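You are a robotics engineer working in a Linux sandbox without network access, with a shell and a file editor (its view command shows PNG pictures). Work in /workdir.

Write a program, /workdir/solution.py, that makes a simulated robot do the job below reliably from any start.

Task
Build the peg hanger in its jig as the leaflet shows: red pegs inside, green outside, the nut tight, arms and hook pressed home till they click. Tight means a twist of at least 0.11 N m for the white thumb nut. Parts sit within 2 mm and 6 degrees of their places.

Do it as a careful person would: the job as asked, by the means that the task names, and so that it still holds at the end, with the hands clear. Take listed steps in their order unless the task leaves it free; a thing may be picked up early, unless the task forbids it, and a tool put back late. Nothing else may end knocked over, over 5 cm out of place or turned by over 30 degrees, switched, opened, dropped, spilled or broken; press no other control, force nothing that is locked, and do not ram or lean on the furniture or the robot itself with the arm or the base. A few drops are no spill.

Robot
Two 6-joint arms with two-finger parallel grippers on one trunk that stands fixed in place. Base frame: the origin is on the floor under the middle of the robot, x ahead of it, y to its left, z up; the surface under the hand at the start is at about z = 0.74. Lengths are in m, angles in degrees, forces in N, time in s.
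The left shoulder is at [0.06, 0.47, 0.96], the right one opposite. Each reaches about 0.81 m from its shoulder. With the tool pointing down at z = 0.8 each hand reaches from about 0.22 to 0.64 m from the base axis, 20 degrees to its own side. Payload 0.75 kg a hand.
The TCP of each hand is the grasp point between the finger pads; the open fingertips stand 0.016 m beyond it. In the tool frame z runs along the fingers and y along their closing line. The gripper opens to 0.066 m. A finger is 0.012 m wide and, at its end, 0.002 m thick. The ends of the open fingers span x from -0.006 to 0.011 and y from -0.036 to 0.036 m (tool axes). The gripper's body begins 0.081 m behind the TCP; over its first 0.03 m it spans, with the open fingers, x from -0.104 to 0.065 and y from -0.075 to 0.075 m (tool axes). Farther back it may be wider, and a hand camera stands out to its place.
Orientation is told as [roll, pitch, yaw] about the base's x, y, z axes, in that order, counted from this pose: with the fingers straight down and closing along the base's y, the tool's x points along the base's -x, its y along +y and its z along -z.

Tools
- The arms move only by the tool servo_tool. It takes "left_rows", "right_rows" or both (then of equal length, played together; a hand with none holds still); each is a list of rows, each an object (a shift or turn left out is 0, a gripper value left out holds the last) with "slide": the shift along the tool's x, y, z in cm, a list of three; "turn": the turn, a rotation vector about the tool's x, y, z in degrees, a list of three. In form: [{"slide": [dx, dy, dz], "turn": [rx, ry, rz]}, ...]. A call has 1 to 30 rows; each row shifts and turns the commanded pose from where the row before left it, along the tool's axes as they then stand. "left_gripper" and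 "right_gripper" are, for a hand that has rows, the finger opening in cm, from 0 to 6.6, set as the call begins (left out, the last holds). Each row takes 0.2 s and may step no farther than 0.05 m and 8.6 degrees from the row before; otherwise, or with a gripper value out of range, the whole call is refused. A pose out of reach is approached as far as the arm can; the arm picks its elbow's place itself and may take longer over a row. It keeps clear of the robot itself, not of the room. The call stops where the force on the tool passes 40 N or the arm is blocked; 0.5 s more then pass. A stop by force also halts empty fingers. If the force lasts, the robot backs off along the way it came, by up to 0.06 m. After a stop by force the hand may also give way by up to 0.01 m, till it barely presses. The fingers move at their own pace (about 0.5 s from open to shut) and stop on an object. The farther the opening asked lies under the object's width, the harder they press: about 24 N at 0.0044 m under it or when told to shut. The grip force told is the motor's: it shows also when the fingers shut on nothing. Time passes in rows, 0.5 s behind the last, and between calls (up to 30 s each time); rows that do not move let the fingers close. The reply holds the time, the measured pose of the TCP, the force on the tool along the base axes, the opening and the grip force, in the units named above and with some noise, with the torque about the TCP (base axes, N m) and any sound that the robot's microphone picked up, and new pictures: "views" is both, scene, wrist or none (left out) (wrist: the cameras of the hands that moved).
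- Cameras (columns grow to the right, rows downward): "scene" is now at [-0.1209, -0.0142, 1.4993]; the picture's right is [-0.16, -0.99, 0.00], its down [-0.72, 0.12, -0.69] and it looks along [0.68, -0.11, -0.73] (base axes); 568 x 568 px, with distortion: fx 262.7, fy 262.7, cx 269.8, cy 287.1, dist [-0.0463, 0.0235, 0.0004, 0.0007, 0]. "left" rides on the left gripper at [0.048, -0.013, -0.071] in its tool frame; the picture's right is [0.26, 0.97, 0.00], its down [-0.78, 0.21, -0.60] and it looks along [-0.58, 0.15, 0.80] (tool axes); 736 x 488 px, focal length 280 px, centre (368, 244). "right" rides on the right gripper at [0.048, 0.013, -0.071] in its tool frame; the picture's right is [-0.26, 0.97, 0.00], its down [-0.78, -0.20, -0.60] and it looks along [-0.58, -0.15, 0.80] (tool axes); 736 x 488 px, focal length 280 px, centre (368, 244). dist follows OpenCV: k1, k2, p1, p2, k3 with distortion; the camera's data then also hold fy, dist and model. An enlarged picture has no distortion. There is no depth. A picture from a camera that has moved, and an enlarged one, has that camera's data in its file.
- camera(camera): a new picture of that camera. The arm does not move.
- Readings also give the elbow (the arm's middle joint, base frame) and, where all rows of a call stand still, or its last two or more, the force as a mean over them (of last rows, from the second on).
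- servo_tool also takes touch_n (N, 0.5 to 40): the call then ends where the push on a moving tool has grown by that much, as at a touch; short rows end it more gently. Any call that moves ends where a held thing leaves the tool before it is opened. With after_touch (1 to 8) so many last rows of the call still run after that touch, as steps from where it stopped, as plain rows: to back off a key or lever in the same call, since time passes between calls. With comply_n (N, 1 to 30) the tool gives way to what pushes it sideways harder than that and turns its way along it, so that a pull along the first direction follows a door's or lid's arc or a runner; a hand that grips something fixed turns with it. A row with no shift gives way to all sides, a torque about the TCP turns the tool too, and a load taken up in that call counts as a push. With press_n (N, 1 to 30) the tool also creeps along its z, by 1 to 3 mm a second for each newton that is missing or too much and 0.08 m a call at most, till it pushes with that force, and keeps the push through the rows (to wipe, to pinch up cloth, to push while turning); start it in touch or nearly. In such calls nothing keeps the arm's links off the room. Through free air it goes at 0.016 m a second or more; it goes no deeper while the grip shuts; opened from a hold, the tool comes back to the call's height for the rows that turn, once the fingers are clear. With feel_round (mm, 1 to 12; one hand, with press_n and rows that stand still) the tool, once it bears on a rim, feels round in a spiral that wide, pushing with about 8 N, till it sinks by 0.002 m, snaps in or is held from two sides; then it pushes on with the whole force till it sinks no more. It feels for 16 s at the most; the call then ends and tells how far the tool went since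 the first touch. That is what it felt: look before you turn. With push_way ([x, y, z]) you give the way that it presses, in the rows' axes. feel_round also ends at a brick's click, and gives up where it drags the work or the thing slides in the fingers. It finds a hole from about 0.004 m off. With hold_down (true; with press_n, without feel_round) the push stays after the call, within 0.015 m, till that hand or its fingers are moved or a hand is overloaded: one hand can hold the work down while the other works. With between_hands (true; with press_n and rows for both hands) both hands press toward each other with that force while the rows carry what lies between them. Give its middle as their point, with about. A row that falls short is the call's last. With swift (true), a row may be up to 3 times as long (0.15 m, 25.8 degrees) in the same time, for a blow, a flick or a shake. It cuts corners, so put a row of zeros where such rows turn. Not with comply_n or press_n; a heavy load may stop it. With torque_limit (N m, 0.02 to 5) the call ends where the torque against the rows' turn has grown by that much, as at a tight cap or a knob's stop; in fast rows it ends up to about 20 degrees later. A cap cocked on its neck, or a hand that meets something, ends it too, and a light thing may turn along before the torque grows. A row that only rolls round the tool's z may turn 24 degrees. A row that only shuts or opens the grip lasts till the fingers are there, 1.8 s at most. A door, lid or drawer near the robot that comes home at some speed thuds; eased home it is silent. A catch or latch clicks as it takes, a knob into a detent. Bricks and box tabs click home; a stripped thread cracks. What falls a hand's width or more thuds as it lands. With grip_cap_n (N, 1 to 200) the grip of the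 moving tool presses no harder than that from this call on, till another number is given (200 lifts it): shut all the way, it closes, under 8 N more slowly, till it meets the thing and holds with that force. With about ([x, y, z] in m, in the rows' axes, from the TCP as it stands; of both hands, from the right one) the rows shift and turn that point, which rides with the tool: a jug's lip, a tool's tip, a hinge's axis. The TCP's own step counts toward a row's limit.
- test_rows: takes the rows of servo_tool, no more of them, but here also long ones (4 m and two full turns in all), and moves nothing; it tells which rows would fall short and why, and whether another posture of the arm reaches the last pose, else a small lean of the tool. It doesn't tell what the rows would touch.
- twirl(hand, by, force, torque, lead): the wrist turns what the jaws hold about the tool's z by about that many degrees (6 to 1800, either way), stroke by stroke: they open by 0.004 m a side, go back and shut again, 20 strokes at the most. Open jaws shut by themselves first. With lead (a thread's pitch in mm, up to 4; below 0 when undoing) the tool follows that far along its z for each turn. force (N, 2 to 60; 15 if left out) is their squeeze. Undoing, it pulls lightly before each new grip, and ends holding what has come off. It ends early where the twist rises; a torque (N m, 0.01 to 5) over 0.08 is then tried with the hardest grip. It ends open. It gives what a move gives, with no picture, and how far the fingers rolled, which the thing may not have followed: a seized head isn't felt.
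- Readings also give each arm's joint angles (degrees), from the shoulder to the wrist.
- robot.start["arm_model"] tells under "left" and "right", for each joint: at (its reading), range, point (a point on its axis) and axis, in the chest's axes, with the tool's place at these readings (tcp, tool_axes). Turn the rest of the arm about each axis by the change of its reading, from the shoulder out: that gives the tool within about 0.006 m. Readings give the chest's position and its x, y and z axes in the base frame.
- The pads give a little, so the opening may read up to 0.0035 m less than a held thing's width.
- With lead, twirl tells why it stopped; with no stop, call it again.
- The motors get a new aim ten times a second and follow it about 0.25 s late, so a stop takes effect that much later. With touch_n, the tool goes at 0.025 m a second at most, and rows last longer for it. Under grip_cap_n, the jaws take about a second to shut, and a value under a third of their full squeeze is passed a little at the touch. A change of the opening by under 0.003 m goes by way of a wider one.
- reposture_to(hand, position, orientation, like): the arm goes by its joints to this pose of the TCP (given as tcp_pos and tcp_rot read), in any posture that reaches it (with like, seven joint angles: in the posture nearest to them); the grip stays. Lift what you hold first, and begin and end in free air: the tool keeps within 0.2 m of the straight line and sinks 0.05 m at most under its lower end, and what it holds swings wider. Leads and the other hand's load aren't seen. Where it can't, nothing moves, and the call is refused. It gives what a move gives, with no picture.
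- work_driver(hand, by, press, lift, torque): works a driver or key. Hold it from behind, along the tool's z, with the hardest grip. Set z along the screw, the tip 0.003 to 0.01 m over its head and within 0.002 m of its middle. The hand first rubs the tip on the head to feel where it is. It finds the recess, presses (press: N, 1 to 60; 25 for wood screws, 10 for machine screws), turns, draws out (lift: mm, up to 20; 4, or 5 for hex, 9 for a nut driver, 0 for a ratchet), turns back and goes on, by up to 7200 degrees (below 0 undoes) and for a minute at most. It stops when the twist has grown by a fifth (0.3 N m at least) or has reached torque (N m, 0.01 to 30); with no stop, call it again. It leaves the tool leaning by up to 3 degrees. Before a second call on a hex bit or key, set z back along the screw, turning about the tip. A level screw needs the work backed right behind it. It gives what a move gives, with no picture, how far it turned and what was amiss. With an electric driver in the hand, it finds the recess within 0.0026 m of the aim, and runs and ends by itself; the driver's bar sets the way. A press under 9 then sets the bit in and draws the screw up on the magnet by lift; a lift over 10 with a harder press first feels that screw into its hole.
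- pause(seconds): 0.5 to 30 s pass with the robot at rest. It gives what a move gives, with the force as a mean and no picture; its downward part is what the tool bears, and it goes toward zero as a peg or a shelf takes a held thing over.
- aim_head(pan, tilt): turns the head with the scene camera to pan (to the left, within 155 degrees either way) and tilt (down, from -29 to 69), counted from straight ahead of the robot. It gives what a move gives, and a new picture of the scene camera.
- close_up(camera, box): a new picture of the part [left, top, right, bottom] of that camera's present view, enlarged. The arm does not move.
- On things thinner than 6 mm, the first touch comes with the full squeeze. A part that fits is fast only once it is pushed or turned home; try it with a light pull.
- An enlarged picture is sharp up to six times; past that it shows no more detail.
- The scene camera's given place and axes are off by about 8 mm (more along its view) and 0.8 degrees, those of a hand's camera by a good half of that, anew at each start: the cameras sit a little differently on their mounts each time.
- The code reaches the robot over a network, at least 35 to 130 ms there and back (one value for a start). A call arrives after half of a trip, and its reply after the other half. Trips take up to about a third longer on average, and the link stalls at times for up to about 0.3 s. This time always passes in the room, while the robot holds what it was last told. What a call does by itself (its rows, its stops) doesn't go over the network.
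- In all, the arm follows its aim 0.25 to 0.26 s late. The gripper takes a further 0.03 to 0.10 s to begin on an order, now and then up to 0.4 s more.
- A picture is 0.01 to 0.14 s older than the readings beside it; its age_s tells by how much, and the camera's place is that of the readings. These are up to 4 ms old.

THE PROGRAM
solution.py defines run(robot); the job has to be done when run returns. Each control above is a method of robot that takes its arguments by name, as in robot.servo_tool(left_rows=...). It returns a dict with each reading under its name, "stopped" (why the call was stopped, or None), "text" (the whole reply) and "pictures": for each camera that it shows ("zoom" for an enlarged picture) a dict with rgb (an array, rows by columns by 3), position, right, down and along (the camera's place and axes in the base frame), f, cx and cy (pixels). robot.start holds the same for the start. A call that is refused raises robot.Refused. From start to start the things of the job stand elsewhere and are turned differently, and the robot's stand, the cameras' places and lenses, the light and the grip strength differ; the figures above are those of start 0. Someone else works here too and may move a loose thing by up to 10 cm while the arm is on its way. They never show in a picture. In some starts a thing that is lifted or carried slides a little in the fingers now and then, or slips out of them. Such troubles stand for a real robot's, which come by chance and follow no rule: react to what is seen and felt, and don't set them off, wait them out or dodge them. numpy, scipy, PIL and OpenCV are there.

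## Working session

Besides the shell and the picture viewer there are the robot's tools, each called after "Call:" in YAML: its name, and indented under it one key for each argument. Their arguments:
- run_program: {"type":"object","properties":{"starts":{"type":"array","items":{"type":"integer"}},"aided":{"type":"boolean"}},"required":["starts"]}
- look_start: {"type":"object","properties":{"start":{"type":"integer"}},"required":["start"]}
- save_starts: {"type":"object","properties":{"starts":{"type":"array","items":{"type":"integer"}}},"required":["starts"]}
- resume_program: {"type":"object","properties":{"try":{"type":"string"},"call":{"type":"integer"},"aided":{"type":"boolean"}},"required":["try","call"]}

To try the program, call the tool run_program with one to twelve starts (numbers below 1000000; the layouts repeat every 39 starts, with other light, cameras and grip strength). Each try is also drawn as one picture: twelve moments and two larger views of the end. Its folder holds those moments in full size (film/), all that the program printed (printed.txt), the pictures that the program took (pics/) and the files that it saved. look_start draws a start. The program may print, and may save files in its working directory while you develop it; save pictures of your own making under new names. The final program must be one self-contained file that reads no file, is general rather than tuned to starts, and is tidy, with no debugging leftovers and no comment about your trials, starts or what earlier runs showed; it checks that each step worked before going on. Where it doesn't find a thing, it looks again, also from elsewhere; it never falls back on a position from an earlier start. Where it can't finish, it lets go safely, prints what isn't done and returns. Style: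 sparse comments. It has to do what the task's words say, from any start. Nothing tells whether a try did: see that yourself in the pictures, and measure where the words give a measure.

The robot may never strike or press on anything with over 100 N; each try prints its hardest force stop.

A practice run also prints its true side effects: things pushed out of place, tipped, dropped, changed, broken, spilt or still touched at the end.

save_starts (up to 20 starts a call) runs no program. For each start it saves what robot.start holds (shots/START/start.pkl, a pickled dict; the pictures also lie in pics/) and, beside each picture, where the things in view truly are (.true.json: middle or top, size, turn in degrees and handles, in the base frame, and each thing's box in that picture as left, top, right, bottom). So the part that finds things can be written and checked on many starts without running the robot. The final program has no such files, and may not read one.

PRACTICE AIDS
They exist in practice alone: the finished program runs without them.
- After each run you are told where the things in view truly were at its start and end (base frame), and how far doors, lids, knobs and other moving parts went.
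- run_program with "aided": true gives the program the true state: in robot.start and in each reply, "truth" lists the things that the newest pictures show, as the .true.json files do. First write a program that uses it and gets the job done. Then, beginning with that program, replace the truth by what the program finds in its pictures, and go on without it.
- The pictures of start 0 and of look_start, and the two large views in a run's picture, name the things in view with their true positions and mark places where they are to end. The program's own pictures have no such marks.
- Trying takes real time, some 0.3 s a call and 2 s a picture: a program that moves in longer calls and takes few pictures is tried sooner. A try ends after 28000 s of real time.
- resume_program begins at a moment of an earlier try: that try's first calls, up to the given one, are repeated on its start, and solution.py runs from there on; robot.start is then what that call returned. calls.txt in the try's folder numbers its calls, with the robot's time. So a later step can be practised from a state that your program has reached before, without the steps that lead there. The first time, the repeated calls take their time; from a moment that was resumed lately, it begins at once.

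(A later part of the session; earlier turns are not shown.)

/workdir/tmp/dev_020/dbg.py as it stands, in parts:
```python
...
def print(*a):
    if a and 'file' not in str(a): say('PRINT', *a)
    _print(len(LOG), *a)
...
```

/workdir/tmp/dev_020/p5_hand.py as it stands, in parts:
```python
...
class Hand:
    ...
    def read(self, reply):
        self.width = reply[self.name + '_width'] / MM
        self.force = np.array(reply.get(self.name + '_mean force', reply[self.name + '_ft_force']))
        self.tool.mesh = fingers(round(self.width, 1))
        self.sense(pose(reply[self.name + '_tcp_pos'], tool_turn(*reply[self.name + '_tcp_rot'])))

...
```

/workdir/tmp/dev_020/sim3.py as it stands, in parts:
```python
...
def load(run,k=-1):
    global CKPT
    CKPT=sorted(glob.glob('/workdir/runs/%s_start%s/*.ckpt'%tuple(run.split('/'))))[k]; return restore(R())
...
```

```bash
cd /workdir/dev; python3 view.py 020/18 2 0.8 483r 484r 495r 496r; awk '$1>=397 && $1<=465' ../runs/020_start18/trace.txt | grep -v " see " | cut -c1-170 | tail -60
```

```text
 397 >> TIGHTEN thumb nut 
 398 left move  at [ 340.5  497.2 1007.9] err [ 0.5 -1.2 -2.1] mm [-0.1 -0.1  0.3] deg w 66.1 F [3.8 0.3 1. ] Tz 0.05 
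 399 right move  at [ 552.3 -151.   922.1] err [0.4 3.5 2.9] mm [ 0.1 -0.3  0.7] deg w 42.2 F [-8.5 -5.5 -1.5] Tz 0.04 
 400 left move  at [419.2  17.4 964.9] err [ 0.8 -0.8  0.5] mm [-0.1  0.6 -0.3] deg w 66.1 F [-3.9  3.6 -0.4] Tz -0.04 
 403 right move  at [ 552.8 -154.   889.3] err [0.8 0.2 5. ] mm [-0.2 -0.1  0.3] deg w 42.2 F [-7.1 -4.7 -1.4] Tz -0.05 
 405 REL thumb nut tip [-0.3  0.1 12.1] turn [ 1.1  0.2 60. ]
 406 right trim  at [ 551.4 -154.5  882.3]  w 42.2 F [4.7 3.4 0. ] Tz -0.10 asked [-1.1 -0.9 -4.8]
 407 right trim  at [ 550.6 -154.9  881.7]  w 42.2 F [-6.3 -5.2 -2.2] Tz -0.08 asked [0.6 0.3 2. ]
 408 right trim  at [ 552.1 -154.   885.4]  w 42.2 F [-6.5 -3.3 -1.5] Tz 0.05 asked [1.5 0.8 2.5]
 408 right settle True at [ 552.1 -154.   885.4] err [0.1 0.3 1.1] mm [-0.1  0.2 -0.2] deg w 42.2 F [-6.5 -3.3 -1.5] Tz 0.05 
 409 right grip  at [ 552.8 -154.1  887.5]  w 28.5 F [-0.2  0.1  1.9] Tz 0.07 
 411 right push  at [ 554.2 -156.4  881.3] err [ 0.4  0.9 -1.4] mm [-0.  -0.2  0.7] deg w 28.9 F [1.  0.5 3.9] Tz -0.08 
 412 right push  at [ 554.  -156.5  885.7] err [0.2 0.7 3. ] mm [ 0.1 -0.   0.1] deg w 28.5 F [-7.5 -5.4 -0.7] Tz 0.07 
 413 right grip  at [ 555.  -156.3  886. ]  w 42.6 F [-3.2 -2.2 -0.5] Tz 0.02 
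 415 right move  at [ 553.5 -153.5  885. ] err [1.5 0.7 2.4] mm [ 0.2 -0.3  0.1] deg w 42.6 F [1.  0.7 0.3] Tz 0.08 
 417 REL thumb nut tip [-0.2  0.  10.6] turn [ 1.1  0.2 60.1]
 418 right trim  at [ 551.6 -154.8  879.8]  w 42.6 F [ 5.   3.3 -0.4] Tz 0.02 asked [-1.7 -0.9 -2. ]
 419 right trim  at [ 552.4 -154.4  882.6]  w 42.6 F [ 3.9  3.4 -0.1] Tz -0.05 asked [0.5 0.9 2.9]
 419 right settle True at [ 552.4 -154.4  882.6] err [ 0.3 -0.5 -0.1] mm [-0.   0.2  0.2] deg w 42.6 F [ 3.9  3.4 -0.1] Tz -0.05 
 420 right grip  at [ 551.6 -155.1  882.7]  w 28.1 F [-0.3  0.1 -0.5] Tz 0.01 
 422 right push  at [ 553.7 -158.2  878.8] err [-0.3 -1.2 -2.4] mm [-0.2  0.2  0. ] deg w 26.6 F [-3.1 -1.2  0.9] Tz -0.08 
 423 right push  at [ 553.7 -158.   881.9] err [-0.3 -1.   0.7] mm [-0.2  0.  -0. ] deg w 26.6 F [-2.4 -2.   1.6] Tz 0.00 
 424 right grip  at [ 554.5 -157.2  882.2]  w 41.8 F [-1.6 -0.7 -0.6] Tz 0.02 
 426 right move  at [ 553.6 -154.4  884.5] err [ 1.4 -0.4  3.3] mm [-0.1 -0.2  0.3] deg w 41.8 F [-4.4 -3.3 -0.6] Tz 0.08 
 428 REL thumb nut tip [-0.2  0.1  9. ] turn [ 1.2  0.2 60.1]
 429 right trim  at [ 553.6 -154.2  880.9]  w 41.8 F [5.9 5.3 0.3] Tz -0.03 asked [-1.6  0.2 -3.3]
 430 right trim  at [ 550.4 -154.9  879.8]  w 41.8 F [-5.7 -4.2 -1.8] Tz -0.05 asked [-1.5  0.3  0.2]
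 431 right trim  at [ 552.2 -153.5  883.7]  w 41.8 F [-3.  -1.2 -1.2] Tz 0.01 asked [2.  1.  1.4]
 432 right trim  at [ 553.6 -153.1  882.2]  w 41.8 F [4.5 3.9 0.7] Tz 0.01 asked [ 0.  -0.4 -2.6]
 433 right trim  at [ 553.  -154.9  880.3]  w 41.8 F [-0.6  0.2  0. ] Tz -0.02 asked [-1.4 -0.8 -1.1]
 433 right settle True at [ 553.  -154.9  880.3] err [ 0.8 -1.1 -0.9] mm [-0.   0.  -0.2] deg w 41.8 F [-0.6  0.2  0. ] Tz -0.02 
 434 right grip  at [ 551.9 -154.3  879.6]  w 27.7 F [-0.1 -0.3  0.6] Tz 0.03 
 436 right push  at [ 554.4 -157.1  877.2] err [ 0.3 -0.3 -2.3] mm [-0.3 -0.  -0.1] deg w 26.6 F [-0.8 -1.4 -0.4] Tz -0.11 
 437 right push  at [ 554.5 -156.6  880.3] err [0.4 0.2 0.8] mm [-0.2 -0.  -0.1] deg w 26.6 F [ 0.6  1.4 -2. ] Tz 0.00 
 438 right grip  at [ 554.7 -156.4  880.6]  w 41.4 F [ 1.2  1.1 -1. ] Tz -0.00 
 440 right move  at [ 553.2 -153.2  885.3] err [1.  0.7 5.7] mm [ 0.1 -0.2 -0.1] deg w 41.4 F [ 0.2  0.3 -0.4] Tz 0.04 
 442 REL thumb nut tip [-0.2  0.   7.4] turn [ 1.2  0.2 60.1]
 443 right trim  at [ 552.8 -153.5  879.4]  w 41.4 F [5.  3.5 1.5] Tz 0.05 asked [-1.1 -1.2 -5.8]
 443 right settle True at [ 552.8 -153.5  879.4] err [ 0.4  0.1 -0.2] mm [ 0.  -0.2  0.1] deg w 41.4 F [5.  3.5 1.5] Tz 0.05 
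 444 right grip  at [ 552.5 -154.4  878.1]  w 28.1 F [-0.2  0.3  0.7] Tz 0.03 
 445    !! servo_tool ['stopped in row 7 (right hand): the torque grew by the amount asked; the commanded pose is now the measured one'] stopped in row 7 (right hand): th
 445 right push  at [ 554.9 -153.6  878.4] err [0.6 3.  0.4] mm [   5.2    2.9 -117.2] deg w 26.6 F [6.4 5.4 3.5] Tz 0.10 
 446 right push  at [ 554.8 -153.6  878.3] err [ 1.6 -1.6 -1.1] mm [-0.2  0.2 -0.3] deg w 26.6 F [7.9 5.3 3.9] Tz 0.06 
 447 right grip  at [ 554.4 -154.2  874.5]  w 41.8 F [7.8 5.5 1.3] Tz 0.02 
 448 right move  at [ 553.  -155.3  872.8] err [ 0.5 -1.7 -6.6] mm [-0.4  0.1  0.1] deg w 41.8 F [ 8.6  5.7 -0.5] Tz 0.05 
 450 REL thumb nut tip [-0.1  0.   7.3] turn [ 1.1  0.2 60.2]
 451 right move  at [ 552.3 -155.7  873.1] err [-0.4 -2.4 -6.3] mm [-0.5  0.5 -0.1] deg w 41.8 F [ 2.7  1.2 -1.1] Tz -0.07 
 452 right move  at [ 553.6 -155.   877.8] err [ 0.9 -1.7 -1.6] mm [-0.4  0.2 -0.1] deg w 41.8 F [-0.6 -0.2 -2.5] Tz -0.05 
 453 right trim  at [ 553.9 -153.1  882. ]  w 41.8 F [ 1.6  0.6 -1.5] Tz 0.07 asked [-0.9  1.8  1.6]
 454 right trim  at [ 553.1 -153.4  878.2]  w 41.8 F [ 9.1  6.9 -0.1] Tz 0.07 asked [-1.2 -0.2 -2.6]
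 454 right settle True at [ 553.1 -153.4  878.2] err [ 0.4 -0.1 -1.2] mm [ 0.1  0.1 -0. ] deg w 41.8 F [ 9.1  6.9 -0.1] Tz 0.07 
 454 REL thumb nut tip [-0.1  0.   7.3] turn [ 1.1  0.2 60.2]
 455 right grip  at [ 552.  -153.7  882.6]  w 27.4 F [ 1.2  0.4 -1. ] Tz 0.03 
 457 right push  at [ 554.3 -156.9  875.4] err [-0.3 -0.6 -2.4] mm [-0.2  0.1  0.6] deg w 26.6 F [2.5 1.6 1.7] Tz -0.06 
 458 right push  at [ 553.7 -157.1  880.7] err [-0.9 -0.8  2.8] mm [-0.2  0.1 -0.1] deg w 26.6 F [-7.2 -4.  -1.9] Tz -0.03 
 459 right grip  at [ 554.  -157.2  881. ]  w 41.4 F [-5.5 -3.6 -1.2] Tz 0.02 
 461 right move  at [ 552.3 -153.9  881.3] err [-0.4 -0.7  3.4] mm [-0.3 -0.1  0.1] deg w 41.4 F [-1.9 -1.6 -0.6] Tz 0.03 
 463 REL thumb nut tip [-0.1 -0.2  5.9] turn [ 1.2  0.2 60.2]
 464 right trim  at [ 553.3 -153.4  880.8]  w 41.4 F [3.1 2.4 0.9] Tz 0.06 asked [-0.   0.3 -3.2]
 465 right trim  at [ 552.8 -153.3  880. ]  w 41.4 F [2.2 2.1 1.8] Tz 0.04 asked [-0.7  0.2 -2.9]
```

View /workdir/tmp/a.png

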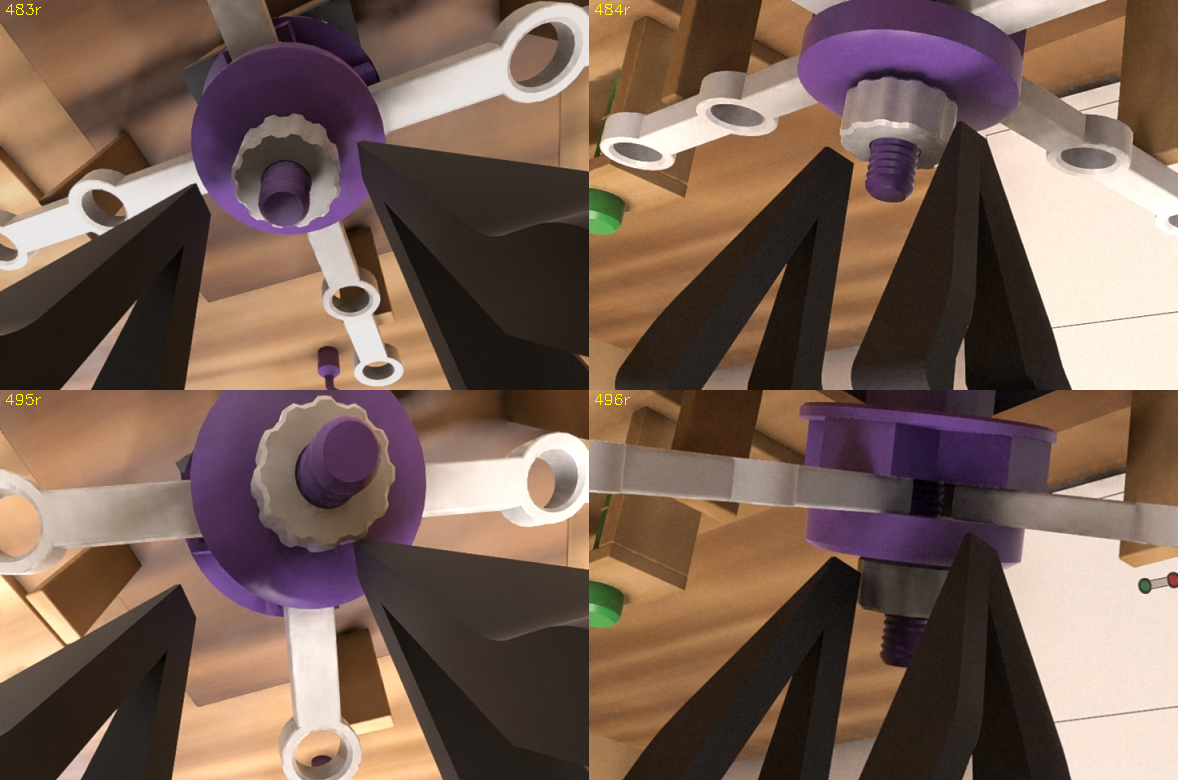

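```bash
cd /workdir/dev; cat > an10.py <<'E'
import pickle,sys,numpy as np
np.set_printoptions(precision=2,suppress=True,linewidth=200)
L,_,st=pickle.load(open(sys.argv[1]+'/log.pkl','rb'))
for n in range(int(sys.argv[2]),int(sys.argv[3])):
    e=L[n-1]
    if e['name']!='servo_tool': continue
    r=e['reply']; rows=e['kw'].get('right_rows')
    if not rows: continue
    print(n,'t%.1f'%r['time'],len(rows),{k:v for k,v in e['kw'].items() if 'rows' not in k},'q',np.array(r['right_joint angles']),'aim-q',(e['aim']-e['q'])*57.3 if 'aim' in e else '', 'z',r['right_tcp_pos'][2], 'F',r['right_ft_force'])
E
python3 an10.py ../runs/020_start18 461 495; cat p1_geom.py | sed -n 1,199p | grep -n "class Joints" ; grep -n "class Joints" -A75 p4_belief.py
```

```text
461 t754.2 9 {} q [  34.7   53.8    0.    38.4   -3.9   84.  -140.2] aim-q [-0.06 -1.43 -0.14  0.19 -0.42 -0.45] z 0.8787 F [-2.7, -1.3, -0.6]
464 t755.5 1 {} q [  34.7   53.8    0.    38.4   -3.9   83.6 -140.2] aim-q [-0.05 -1.3   0.24  0.21 -0.09 -0.13] z 0.8786 F [3.1, 2.4, 0.9]
465 t756.2 1 {} q [  34.7   53.8    0.    38.5   -3.8   83.6 -140.2] aim-q [-0.04 -1.35  0.8   0.22 -0.48  0.19] z 0.8777 F [2.2, 2.1, 1.8]
466 t757.0 1 {} q [  34.7   53.8    0.    38.7   -3.7   83.5 -140. ] aim-q [-0.04 -1.37  1.11  0.2  -0.74  0.3 ] z 0.8769 F [0.7, 1.6, 0.6]
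467 t759.2 3 {'grip_cap_n': 12, 'right_gripper': 0.0} q [  34.7   53.8    0.    39.5   -3.6   83.2 -139.9] aim-q [-0.03 -1.46  0.41  0.06 -0.6   0.19] z 0.8721 F [-6.6, -4.4, -0.4]
468 t765.9 30 {'torque_limit': 0.1} q [34.6 54.   0.  39.3 -5.3 82.7 85.4] aim-q  z 0.8729 F [-4.6, -3.9, -2.0]
469 t767.9 7 {'torque_limit': 0.1} q [ 34.7  54.2   0.   38.9  -5.1  83.7 139.7] aim-q [-0.03 -1.22  0.19  0.39 -0.59  0.37] z 0.8725 F [-2.8, -2.0, -0.6]
470 t769.0 3 {} q [ 34.7  54.1   0.   37.9  -4.9  84.5 139.8] aim-q [-0.05 -1.67  0.46  0.19 -1.24 -0.17] z 0.8783 F [-10.7, -6.8, -3.3]
471 t770.0 2 {'right_gripper': 4.2} q [ 34.7  54.1   0.   37.5  -4.9  84.3 139.8] aim-q [-0.01 -1.85  1.14  0.09 -1.16 -0.13] z 0.8802 F [-3.2, -1.9, 0.2]
472 t776.6 30 {} q [ 34.7  54.1   0.   38.4  -3.5  83.1 -85.9] aim-q  z 0.876 F [-1.7, -1.6, -0.8]
473 t779.0 9 {} q [  34.7   54.1    0.    38.6   -3.7   83.8 -140.3] aim-q [-0.04 -1.67 -0.1  -0.08 -0.52 -0.23] z 0.875 F [-2.8, -2.2, -1.7]
476 t781.6 3 {'grip_cap_n': 12, 'right_gripper': 0.0} q [  34.7   53.9    0.    38.2   -3.9   84.2 -140.6] aim-q [-0.03 -1.51  0.32  0.17 -0.6  -0.14] z 0.8789 F [-5.1, -4.3, -1.4]
477 t788.3 30 {'torque_limit': 0.1} q [34.9 53.8  0.  39.4 -5.1 82.4 85.2] aim-q  z 0.874 F [1.7, 1.5, 3.8]
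478 t790.3 7 {'torque_limit': 0.1} q [ 34.8  53.9   0.   39.   -5.   83.1 139.4] aim-q [-0.15 -0.99  0.42  0.2  -0.35  0.43] z 0.8745 F [-5.8, -3.9, -1.5]
479 t791.5 3 {} q [ 34.8  53.9   0.   39.   -5.   83.1 139.6] aim-q [-0.14 -1.6  -0.15  0.13 -0.18 -0.22] z 0.8744 F [3.7, 2.5, -1.0]
480 t792.6 2 {'right_gripper': 4.2} q [ 34.8  53.9   0.   39.   -4.9  83.1 139.6] aim-q [-0.15 -1.64 -0.03  0.13 -0.25 -0.23] z 0.8746 F [1.9, 1.2, -0.1]
481 t799.2 30 {} q [ 34.8  53.7   0.   39.   -3.5  82.8 -85.7] aim-q  z 0.8765 F [-1.3, -1.3, -0.9]
482 t801.6 9 {} q [  34.8   53.7    0.    38.5   -3.9   83.7 -140.1] aim-q [-0.16 -1.28  0.28  0.09 -0.66 -0.55] z 0.8795 F [-4.4, -2.9, -0.6]
485 t803.1 2 {} q [  34.8   53.7    0.    39.1   -4.    82.7 -140.1] aim-q [-0.23 -1.17  0.22  0.27  0.11  0.22] z 0.8762 F [2.1, 1.3, -0.1]
486 t803.9 1 {} q [  34.8   53.7    0.    39.1   -4.    83.2 -139.9] aim-q [-0.27 -1.04  0.63  0.27 -0.52  0.31] z 0.8761 F [-1.1, -1.5, 0.8]
487 t804.7 1 {} q [  34.8   53.8    0.    39.9   -4.    82.4 -139.9] aim-q [-0.31 -0.96  0.32  0.25 -0.14  0.41] z 0.8714 F [3.8, 2.3, 0.8]
488 t807.2 3 {'grip_cap_n': 12, 'right_gripper': 0.0} q [  34.8   53.7    0.    40.6   -4.1   82.  -139.6] aim-q [-0.29 -1.04 -0.19  0.3   0.14  0.08] z 0.8679 F [-5.8, -4.5, 0.0]
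489 t813.9 30 {'torque_limit': 0.1} q [34.7 53.8  0.  40.2 -5.3 81.8 85.4] aim-q  z 0.8694 F [-6.1, -4.7, -2.4]
490 t815.9 7 {'torque_limit': 0.1} q [ 34.7  53.8   0.   39.7  -5.1  83.1 139.6] aim-q [ 0.01 -0.7  -0.33  0.35 -0.42  0.49] z 0.8719 F [-8.1, -6.5, -1.9]
491 t817.1 3 {} q [ 34.7  54.    0.   37.8  -4.8  83.9 139.7] aim-q [-0.05 -1.32  0.65  0.02 -0.73 -0.06] z 0.8801 F [-0.7, -0.5, -0.4]
492 t818.2 2 {'right_gripper': 4.2} q [ 34.7  53.9   0.   38.2  -4.8  83.3 139.7] aim-q [-0.09 -1.11  0.    0.06  0.14 -0.08] z 0.8789 F [7.9, 5.0, 2.8]
493 t824.8 30 {} q [ 34.9  53.5   0.   38.4  -3.4  82.9 -85.9] aim-q  z 0.8818 F [-0.8, -0.2, -0.1]
494 t827.2 9 {} q [  34.9   53.7    0.    37.6   -3.8   84.2 -140.4] aim-q [-0.2  -0.97  0.84  0.02 -0.82 -0.1 ] z 0.8842 F [-9.0, -4.5, -0.6]
90:class Joints(Frame):
91-    """An arm, whose errors are the offsets of its joint readings."""
92-
93-    def __init__(self, belief, model, chest):
94-        used = [i for i, axis in enumerate(model['axis']) if any(axis)]
95-        self.pivots, axes = np.array(model['point'])[used] + chest, unit(np.array(model['axis'])[used])
96-        u, _, v = np.linalg.svd(np.array(model['tool_axes']).T)
97-        self.end = pose(np.array(model['tcp']) + chest, u @ v)
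98-        forearm = self.pivots[4] - self.pivots[3]
99-        signs = np.sign([axes[0] @ Z, 1, 1, axes[3] @ forearm, 1, axes[5] @ self.end[:3, 2]])
100-        self.axes, self.at = signs[:, None] * axes, signs * np.array(model['at'])[used] * DEG
101-        self.limits = np.sort(signs[:, None] * np.array(model['range'])[used] * DEG)
102-        self.shoulder, self.wrist = self.pivots[1], carry(inv(self.end), self.pivots[4])
103-        self.links = norm(np.diff(self.pivots[[1, 2, 4]], axis=0))
104-        self.zero = np.zeros(6)
105-        self.zero = self.at - self.guess(self.end)[0]
106-        self.q, self.offsets = self.at.copy(), np.zeros(6)
107-        super().__init__(belief, None, self.end, np.diag(np.array([1, 0.5, 0.7, 2, 2, 2]) * DEG) ** 2)
108-
109-    def forward(self, q):
110-        """The tool's pose, and its step for each joint's turn."""
111-        T, axes, pivots = np.eye(4), np.zeros((6, 3)), np.zeros((6, 3))
112-        for i, (axis, pivot) in enumerate(zip(self.axes, self.pivots)):
113-            axes[i], pivots[i] = T[:3, :3] @ axis, carry(T, pivot)
114-            R = rot(axis * (q[i] - self.at[i]))
115-            T = T @ pose(pivot - R @ pivot, R)
116-        T = T @ self.end
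117-        return T, np.vstack([np.cross(axes, T[:3, 3] - pivots).T, axes.T])
118-
119-    def guess(self, T):
120-        """Near joint angles for one tool pose or many, and the reach that is left."""
121-        def angle(a, b, axis):
122-            return np.arctan2((np.cross(a, b) * axis).sum(-1), (a * b).sum(-1))
123-
124-        out = T[..., :3, 3] + T[..., :3, :3] @ self.wrist - self.shoulder
125-        length, (upper, lower) = norm(out), self.links
126-        left = unit(np.cross(Z, out))
127-        rise = np.arcsin(out[..., 2] / length)
128-        first = np.arccos(np.clip((length ** 2 + upper ** 2 - lower ** 2) / (2 * length * upper), -1, 1))
129-        second = np.arccos(np.clip((length ** 2 + lower ** 2 - upper ** 2) / (2 * length * lower), -1, 1))
130-        forearm = np.cross(left, Z) * np.cos(rise - second)[..., None] + Z * np.sin(rise - second)[..., None]
131-        y, z = T[..., :3, 1], T[..., :3, 2]
132-        hinge = unit(np.cross(forearm, z))
133-        q = [angle(Y, left, Z), -rise - first, first + second,
134-             angle(left, hinge, forearm), angle(forearm, z, hinge), angle(hinge, y, z)]
135-        return np.stack(q, -1) + self.zero, upper + lower - length
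136-
137-    def within_reach(self, T, spare):
138-        out = carry(T, self.wrist) - self.shoulder
139-        room = np.sqrt((self.links.sum() - spare) ** 2 - out[2] ** 2) - norm(out[:2])
140-        return pose(unit(out * [1, 1, 0]) * min(room, 0)) @ T
141-
142-    def inverse(self, T):
143-        q = self.guess(T)[0]
144-        for _ in range(5):
145-            now, J = self.forward(q)
146-            q = q + np.linalg.solve(J.T @ J + 1e-6 * np.eye(6), J.T @ gap(T, now))
147-        return q
148-
149-    def basis(self):
150-        return lever(self.place) @ self.jacobian
151-
152-    def correct(self, step):
153-        self.offsets = self.offsets + step
154-        self.local, self.jacobian = self.forward(self.q + self.offsets)
155-
156-
157-class Sighting:
158-    """The edges of a body, or of all that rides on it, fitted to a picture. `slack` is a frame and more doubt for it."""
159-
160-    def __init__(self, pic, camera, body, bodies, riders=(), slack=None):
161-        self.pic, self.fit = pic, None
162-        self.frame, self.slack = slack or (body, spread(0, 0))
163-        belief, back = body.belief, inv(camera.world)
164-        self.group = [(b, inv(body.world) @ b.world) for b in riders or [body] if pic.sees(b.mesh, back @ b.world)]
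165-        if not self.group:
```

```bash
cd /workdir/dev; cat p3_things.py; cat p6_bench.py | sed -n 1,140p
```

```text
# ---------------------------------------------------------------- the things

def ring(x):
    return lathe([(11.9, 0), (11.9, 8.8), (8.9, 8.8), (7.75, 7.5), (7.75, 0)], (x, 0), True)


def around(solid):
    return [spun(solid, angle) for angle in (0, 90, 180, 270)]


def finger(side, width):
    def layer(x0, x1, inner, outer, z):
        return x0, x1, side * (width / 2 + inner), side * (width / 2 + outer), z

    waist = layer(-18, 17.5, 4.55, 22, -30)
    bulge = loft([[(17.8 + 9.8 * np.cos(a), side * (width / 2 + y), -49.6 + 9.8 * np.sin(a))
                   for a in np.arange(12) * np.pi / 6] for y in (6.6, 25.6)])
    return (stack(layer(-1.8, 8.2, 0, 1.65, 16), waist), bulge, stack(waist, layer(-26, 22, 7, 26, -57)),
            stack(layer(-17, 19, 7, 26, -57), layer(-17, 19, 9, 26, -81)))


@lru_cache(maxsize=99)
def fingers(width):
    left, right = finger(1, width), finger(-1, width)
    return Mesh(left[0], right[0], hiding=left[1:] + right[1:])


LOOP = [(0, 32.6), (0, 33.7), (3.5, 40)]
LOOP += [(21.8 * np.cos(a), 65.4 + 21.8 * np.sin(a)) for a in np.linspace(-56, 204, 22) * DEG]
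SOCKET = lathe([(10.4, -12.5), (10.4, 0), (7.9, 0), (6.7, -1.4), (6.7, -12.5)], (20, 0), True, 4)

HUB = Mesh(lathe([(33, -15.4), (33, -12.5)], n=40), *around(SOCKET), lathe([(5.9, -12.5), (5.9, 45.5), (4.45, 48)]))
JIG = Mesh(box(-120, 120, -120, 120, -91, -74.5), box(-30, 30, -30, 30, -74.5, -16),
           *around(box(94, 102, -11.7, 11.7, -74.5, -0.5)))
BOARD = Mesh(box(-125, 125, -130, 130, -9, 0), box(58.5, 66.5, -120, 120, 0, 11.5),
             *[lathe([(10.2, 0), (10.2, 4.6), (7.4, 4.6), (7.4, 0)], (-16, y), True, 4) for y in (-90, -30, 30, 90)],
             *[lathe([(5, 0), (5, 8)], (-80, y), n=12) for y in (0, 80)])
RACK = Mesh(box(-100, 100, -120, 120, -75, -67),
            *[box(x - 18, x + 18, *span) for x in (-50, 30)
              for span in ((-110, 110, -6, 0), (-110, -100, -67, -6), (100, 110, -67, -6))])
ARM = Mesh(box(-6.35, 42.2, -6.35, 6.35, 0, 8.8), box(61.8, 94.2, -6.35, 6.35, 0, 8.8), ring(52), ring(104),
           box(-6.35, 6.35, -6.35, 6.35, -12, 0))
DISC = Mesh(lathe([(6.4, 0), (27.7, 0), (27.7, 8.8), (24.7, 11), (6.4, 11)], closed=True, n=40))
NUT = Mesh(lathe([(6.4, 0), (13.4, 0), (13.4, 12.6), (6.4, 12.6)], closed=True), rough=0.3)
PEG = Mesh(lathe([(10.8, 0), (10.8, 9), (8.85, 11.6)]), lathe([(7.05, -10.4), (7.05, 0)]),
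           stack((-4, 4, -2.9, 2.9, -58.3), (-4, 4, -5.4, 5.4, -47.6), (-4, 4, -5.7, 5.7, -10.4)))
HOOK = Mesh(lathe([(9.55, 0), (9.55, 19.8), (4.1, 25.1)]), lathe([(3.6, 24.8), (3.6, 33.7)], n=16), tube(LOOP, 3.6))
HOOK.blocks[2:] = [(np.array([x, 0, z]) * MM, np.full(3, 3.6 * MM), 3.6 * MM) for x, z in LOOP]
PALM = Mesh(box(-30, 30, -75, 75, -111, -81), box(22, 65, -24, 24, -92, -60), box(-104, -30, -23, 23, -135, -81),
            box(-32, 32, -30, 30, -225, -111))
GROUND = Mesh(box(200, 1000, -1000, 1000, -40, 0), box(-300, 215, -700, 700, -40, 92))


class Pinch:
    """A place to grip: how far the fingertips pass its centre, and the lines to close along (none if it is round)."""

    def __init__(self, centre, width, depth, *lines):
        self.centre, self.width, self.depth, self.lines = np.array(centre) * MM, width, depth * MM, lines


class Kind:
    """A sort of part: how it can lie, the pinch that it is fitted by, and those that it is passed on by."""

    def __init__(self, mesh, weight, downs, pinch, *spares):
        self.mesh, self.pinch, self.spares = mesh, pinch, spares or (pinch,)
        self.tip = Z * mesh.points[:, 2].min()
        planes = ConvexHull(mesh.points).equations
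        heights = -planes @ np.r_[np.array(weight) * MM, 1]
        faces = [planes[np.where(planes[:, :3] @ down > 0.9, heights, 1).argmin()] for down in downs]
        self.rests = [pose(-Z * face[3], between(face[:3], -Z)) for face in faces]


ARMS = Kind(ARM, (44, 0, 3), (-Z, Z, Y, -Y), Pinch((24, 0, 4.5), 12.6, 6, Y),
            Pinch((78, 0, 4.4), 12.6, 5, Y), Pinch((78, 0, 4.4), 8.8, 5, Z))
DISCS = Kind(DISC, (0, 0, 5), (-Z, Z), Pinch((0, 0, 5), 56, 3.5))
NUTS = Kind(NUT, (0, 0, 6), (-Z, X), Pinch((0, 0, 7), 28, 4.5), Pinch((0, 0, 6.3), 12.6, -4, Z))
PEGS = Kind(PEG, (0, 0, -12), (X, Y, -Z, Z), Pinch((0, 0, 6), 21.8, 4.5), Pinch((0, 0, -30), 9.5, 4))
HOOKS = Kind(HOOK, (0, 0, 35), (-Z, Y, -Y), Pinch((0, 0, 12), 19, 7, Y, X),
             Pinch((21.8, 0, 65.4), 7.2, 3, X), Pinch((-21.8, 0, 65.4), 7.2, 3, X))


# ---------------------------------------------------------------- the bench

TURNS = np.array([flat((0, 0, 0), yaw) for yaw in np.arange(24) * 15 * DEG])
LEVELS = np.array([0, 9, 16.5, 75, 100]) * MM
LYING = spread([4, 4, 2], [5, 5, 8])
LEANS = np.arange(-48, 49, 4) * DEG


class Part(Body):
    def __init__(self, name, kind, colour, holder, place, yaw=0):
        super().__init__(name, kind.mesh, colour, holder, flat(np.array(place) * MM, yaw * DEG),
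                         spread([0.7, 0.7, 0.2], [0.4, 0.4, 1.5]))
        self.kind, self.pinch, self.rise = kind, kind.pinch, 0.066 if kind is PEGS else 0.025
        self.origin = holder, self.local, self.rise

    @property
    def upright(self):
        return self.world[2, 2] > 0.7

    @property
    def rest(self):
        return max(self.kind.rests, key=lambda rest: rest[2, :3] @ self.world[2, :3])


def grasps(mesh, pinch, W):
    """Tool poses, in the frame of a part that lies at W, which pinch it from above."""
    if pinch.lines:
        lines = [s * axis for axis in pinch.lines @ W[:3, :3].T for s in (1, -1) if abs(axis[2]) < 0.45]
    elif abs(W[2, 2]) > 0.7:
        lines = TURNS[:, :3, 1] @ W[:3, :3].T
    else:
        lines = [s * unit(np.cross(W[:3, 2], Z)) for s in (1, -1)]
    centre = carry(W, pinch.centre)
    depth = min(pinch.depth, centre[2] - carry(W, mesh.points)[:, 2].min() - 1.5 * MM)
    y, lean = np.repeat(np.reshape(lines, (-1, 3)), len(LEANS), 0), np.tile(LEANS, len(lines))[:, None]
    down = unit(y * y[:, 2:] - Z)
    z = down * np.cos(lean) + np.cross(y, down) * np.sin(lean)
    x, beyond = np.cross(y, z), (depth - 5 * MM * abs(np.sin(lean))) / np.cos(lean)
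    poses = np.tile(np.eye(4), (len(y), 1, 1))
    poses[:, :3] = np.stack([x, y, z, centre - 3 * MM * x - (16 * MM - beyond) * z], -1)
    return inv(W) @ poses


def backed(T, distance):
    """Tool poses drawn back along the fingers."""
    return T @ pose(-Z * distance)


Carry = namedtuple('Carry', 'cost hand hold pinch goal', defaults=(np.inf, None, None, None, None))
Pass = namedtuple('Pass', 'cost hand hold pinch goal take')


def cheapest(options, none=Carry()):
    return min([none, *options], key=lambda option: option[0])


class Bench:
    """The robot and the things before it: looking, keeping clear, and choosing grips."""

    def __init__(self, robot):
        self.robot, self.belief, self.sounds = robot, Belief(), ''
        self.hands = [Hand(name, robot.start, self.belief, self.call) for name in ('left', 'right')]
        self.room = Frame(self.belief, None, np.eye(4), spread(0, 0))
        self.head = Frame(self.belief, None, Picture(robot.start['pictures']['scene']).told, spread(10, 0.8))
        self.lenses, self.wood = dict(robot.start['pictures']), {}
        self.table = Body('table', GROUND, WOOD, self.room, flat(Z * 0.74), spread([0, 0, 2], 0))
        self.things = [self.table]

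    def call(self, name, **arguments):
        try:
            reply = getattr(self.robot, name)(**arguments)
        except self.robot.Refused as refusal:
            raise Mishap(f'the robot refused a call ({refusal})') from None
        if 'left_tcp_pos' in reply:
            for hand in self.hands:
                hand.read(reply)
        self.sounds += str(reply.get('heard') or '')
        return reply

    def other(self, hand):
        return self.hands[hand is self.hands[0]]

    def eye(self, hand):
        return hand.camera if hand else self.head

    def snap(self, hand, points=None, margin=0.0):
        """A picture from that hand, or from the head; enlarged round the points if there are any."""
        name = hand.name if hand else 'scene'
        if points is None:
            data = self.call('camera', camera=name)['pictures'][name]
        else:
            lens = self.lenses[name]
            size = np.array(lens['rgb'].shape[1::-1])
            points = carry(inv(self.eye(hand).world), points)
            depth = np.maximum(points[:, 2:], 0.03)
            pixels, extra = lens['f'] * points[:, :2] / depth + [lens['cx'], lens['cy']], lens['f'] * margin / depth
            low, high = np.maximum((pixels - extra).min(0), 0), np.minimum((pixels + extra).max(0), size)
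            half = size / 2 * np.clip(((high - low) / size).max(), 1 / 6, 0.9)
            middle = np.clip((low + high) / 2, half, size - half)
            area = [int(v) for v in (*(middle - half), *(middle + half))]
            data = self.call('close_up', camera=name, box=area)['pictures']['zoom']
        pic = Picture(data, self.wood.get(name))
        self.wood[name] = pic.wood
        if hand:
            hand.sense(pic.told @ inv(hand.mount))
        return pic

    def visible(self, hand):
        return self.things + [h.tool for h in self.hands] + [h.palm for h in self.hands if h is not hand]

    def slacks(self, body):
        """The ways in which a thing may have shifted unseen."""
        if any(hand.held is body for hand in self.hands):
            about = lever(body.local[:3, :3] @ body.pinch.centre)
            slide = spread([1, 0.5, 1], [1, 3, 1]) + rolling(body.local[:3, 2], 4 * (body.kind in (PEGS, HOOKS)))
            return [(body, about @ slide @ about.T * scale ** 2) for scale in (2, 6)]
        return [(body.base, spread([4, 4, 0], [0, 0, 3])), (body.parent if body.fast else body, spread(2, 4))]

    def look(self, hand, bodies, points=None, holder=None):
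        """Updates the bodies from one picture; tells how well each fitted."""
        camera, doubt = self.eye(hand), 0
        for body in bodies:
            G = self.belief.relative(body, camera)[1]
            doubt = max(doubt, np.sqrt(np.trace((G @ self.belief.cov @ G.T)[:2, :2])))
        pic = self.snap(hand, np.vstack([b.points for b in bodies]) if points is None else points, 0.01 + 2 * doubt)
        if holder:
            track(pic, camera, holder, self.visible(hand), bodies, self.slacks(holder)[:1])
        return [track(pic, camera, body, self.visible(hand), slacks=self.slacks(body)) for body in bodies]

    def room_for(self, points, solids):
        """The least distance from each point to the (mesh, pose) pairs, up to 3 cm."""
        least = np.full(len(points), 0.03)
        for mesh, W in solids:
            local = carry(inv(W), points)
            near = ((local > mesh.points.min(0) - 0.03) & (local < mesh.points.max(0) + 0.03)).all(1)
            if near.any():
                least[near] = np.minimum(least[near], mesh.distance(local[near]))
        return least
```

```bash
cd /workdir/dev; cat > an11.py <<'E'
import pickle,sys,glob,numpy as np
np.set_printoptions(precision=2,suppress=True,linewidth=200)
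for d in sorted(glob.glob('../runs/020_start*')):
    L,_,st=pickle.load(open(d+'/log.pkl','rb'))
    tr=open(d+'/trace.txt').read().splitlines()
    a=[int(l.split()[0]) for l in tr if '>> TIGHTEN' in l][0]
    b=[int(l.split()[0]) for l in tr if '>> FIT red' in l or '>> WITHDRAW' in l]; b=[x for x in b if x>a][0]
    last=None; dz=[]; idle=[]; rel=[]; z0=None; rises=[]
    for n in range(a,b):
        e=L[n]; r=e['reply']
        if e['name']!='servo_tool': continue
        z=r['right_tcp_pos'][2]*1000; rows=e['kw'].get('right_rows')
        if rows and last is not None:
            if all(not any(x['slide']) and not any(x['turn']) for x in rows): dz.append(z-last)
        if e['kw'].get('right_gripper')==0: z0=z; top=z
        elif z0 is not None:
            if e['kw'].get('right_gripper'): rises.append(top-z0); z0=None
            else: top=max(top,z)
        last=z
    q=L[a+10]['reply'].get('right_joint angles') or L[a+9]['reply'].get('right_joint angles')
    print(d[-8:],b-a,'still dz rms %.1f max %.1f'%(np.sqrt(np.mean(np.square(dz))),np.abs(dz).max()),'rise in grip',np.array(rises).round(1),q)
E
python3 an11.py; python3 - <<'E'
import pickle,numpy as np
L,_,st=pickle.load(open('/workdir/runs/020_start18/log.pkl','rb'))
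print(L[487]['reply']['text'][:1500])
print({k:v for k,v in L[482]['reply'].items() if k!='pictures'})
E
```

```text
_start10 119 still dz rms 1.6 max 4.6 rise in grip [0.5 0.  1.4 0.  0.  0.  3.3 0.  3.5 0. ] [32.4, 53.2, 0.0, 39.1, 0.3, 84.3, 77.8]
_start16 118 still dz rms 1.7 max 4.6 rise in grip [0.1 0.  0.  0.3 6.2 0.4 0.  5.9 2.3] [32.7, 52.8, 0.0, 39.0, 1.3, 84.6, -140.4]
_start17 120 still dz rms 2.4 max 5.7 rise in grip [0.  0.  0.  0.  0.  0.  0.  0.  0.6] [32.0, 53.7, 0.0, 38.0, 3.5, 85.1, -139.8]
_start18 99 still dz rms 2.4 max 4.8 rise in grip [ 0.   0.   0.8  0.   0.   6.2  0.  12.2] [34.7, 53.6, 0.0, 38.0, -3.8, 84.5, -139.9]
_start19 110 still dz rms 2.7 max 8.4 rise in grip [0.  0.  0.  0.  1.8 3.6 0.  0.  0. ] [32.3, 53.2, 0.0, 38.8, 1.8, 85.6, -139.9]
_start40 110 still dz rms 2.4 max 4.9 rise in grip [0.  0.  0.  0.  5.7 0.  0.  2.7 3. ] [33.6, 53.7, 0.0, 38.3, -1.5, 84.6, 139.4]
_start41 113 still dz rms 1.5 max 5.2 rise in grip [0.  0.  0.  0.  2.3 0.4 1.6 2.  5.7] [33.0, 53.7, 0.0, 38.5, -0.9, 85.7, -140.3]
_start43 108 still dz rms 1.2 max 3.2 rise in grip [0.  0.  2.2 0.  0.  3.3 0.  2.5 0.4] [31.5, 53.5, 0.0, 38.3, 2.3, 85.5, 85.6]
_start44 116 still dz rms 1.2 max 3.4 rise in grip [0.  3.3 0.  0.  1.9 0.5 0.  5.1 6.4] [30.9, 53.3, 0.0, 38.2, 5.1, 86.0, -140.3]
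_start46 110 still dz rms 1.0 max 2.4 rise in grip [0.  0.2 0.  0.  0.  0.  1.1 0.  2.6] [32.7, 53.1, 0.0, 39.1, -0.1, 84.1, 77.5]
_start50 117 still dz rms 1.1 max 3.2 rise in grip [0.  0.  0.  1.2 0.  0.  0.1 0.  3.8] [33.4, 53.0, 0.0, 39.8, -2.0, 84.2, -140.4]
_start54 116 still dz rms 1.5 max 3.8 rise in grip [0. 0. 0. 0. 0. 0. 0. 0. 0.] [34.3, 53.3, 0.0, 38.5, -4.0, 84.3, 77.5]
time: 807.2
left_tcp_pos: [0.4231, 0.0276, 0.9595]
left_tcp_rot: [-3.5, -27.7, -59.2]
left_ft_force: [0.6, 0.1, 0.1]
left_mean force: [-0.16, 0.07, -0.06]
left_ft_torque: [0.0, 0.01, 0.0]
left_width: 0.0661
left_finger_force: 0.2
left_joint angles: [47.6, 27.2, 0.0, 75.0, 11.2, 51.7, -17.5]
left_elbow: [0.188, 0.33, 1.1998]
right_tcp_pos: [0.5518, -0.1453, 0.8679]
right_tcp_rot: [0.7, 5.4, 174.8]
right_ft_force: [-5.8, -4.5, 0.0]
right_mean force: [3.24, 2.27, 0.68]
right_ft_torque: [0.06, -0.12, 0.08]
right_width: 0.0277
right_finger_force: 9.7
right_joint angles: [34.8, 53.7, 0.0, 40.6, -4.1, 82.0, -139.6]
right_elbow: [0.288, -0.312, 1.0889]
right joints allow a turn about the tool's z of: [310.0, -30.0]
chest position: [0.0, 0.0001, 0.96]
chest axes: [[1.0, 0.0, 0.0], [0.0, 1.0, 0.0], [0.0, 0.0, 1.0]]
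head pan, tilt: [-15.3, 49.7]
{'stopped': None, 'text': '1.60 times; it has an f, cx and cy of its own', '1.60 times; it has an f, cx and cy of its own': ''}
```

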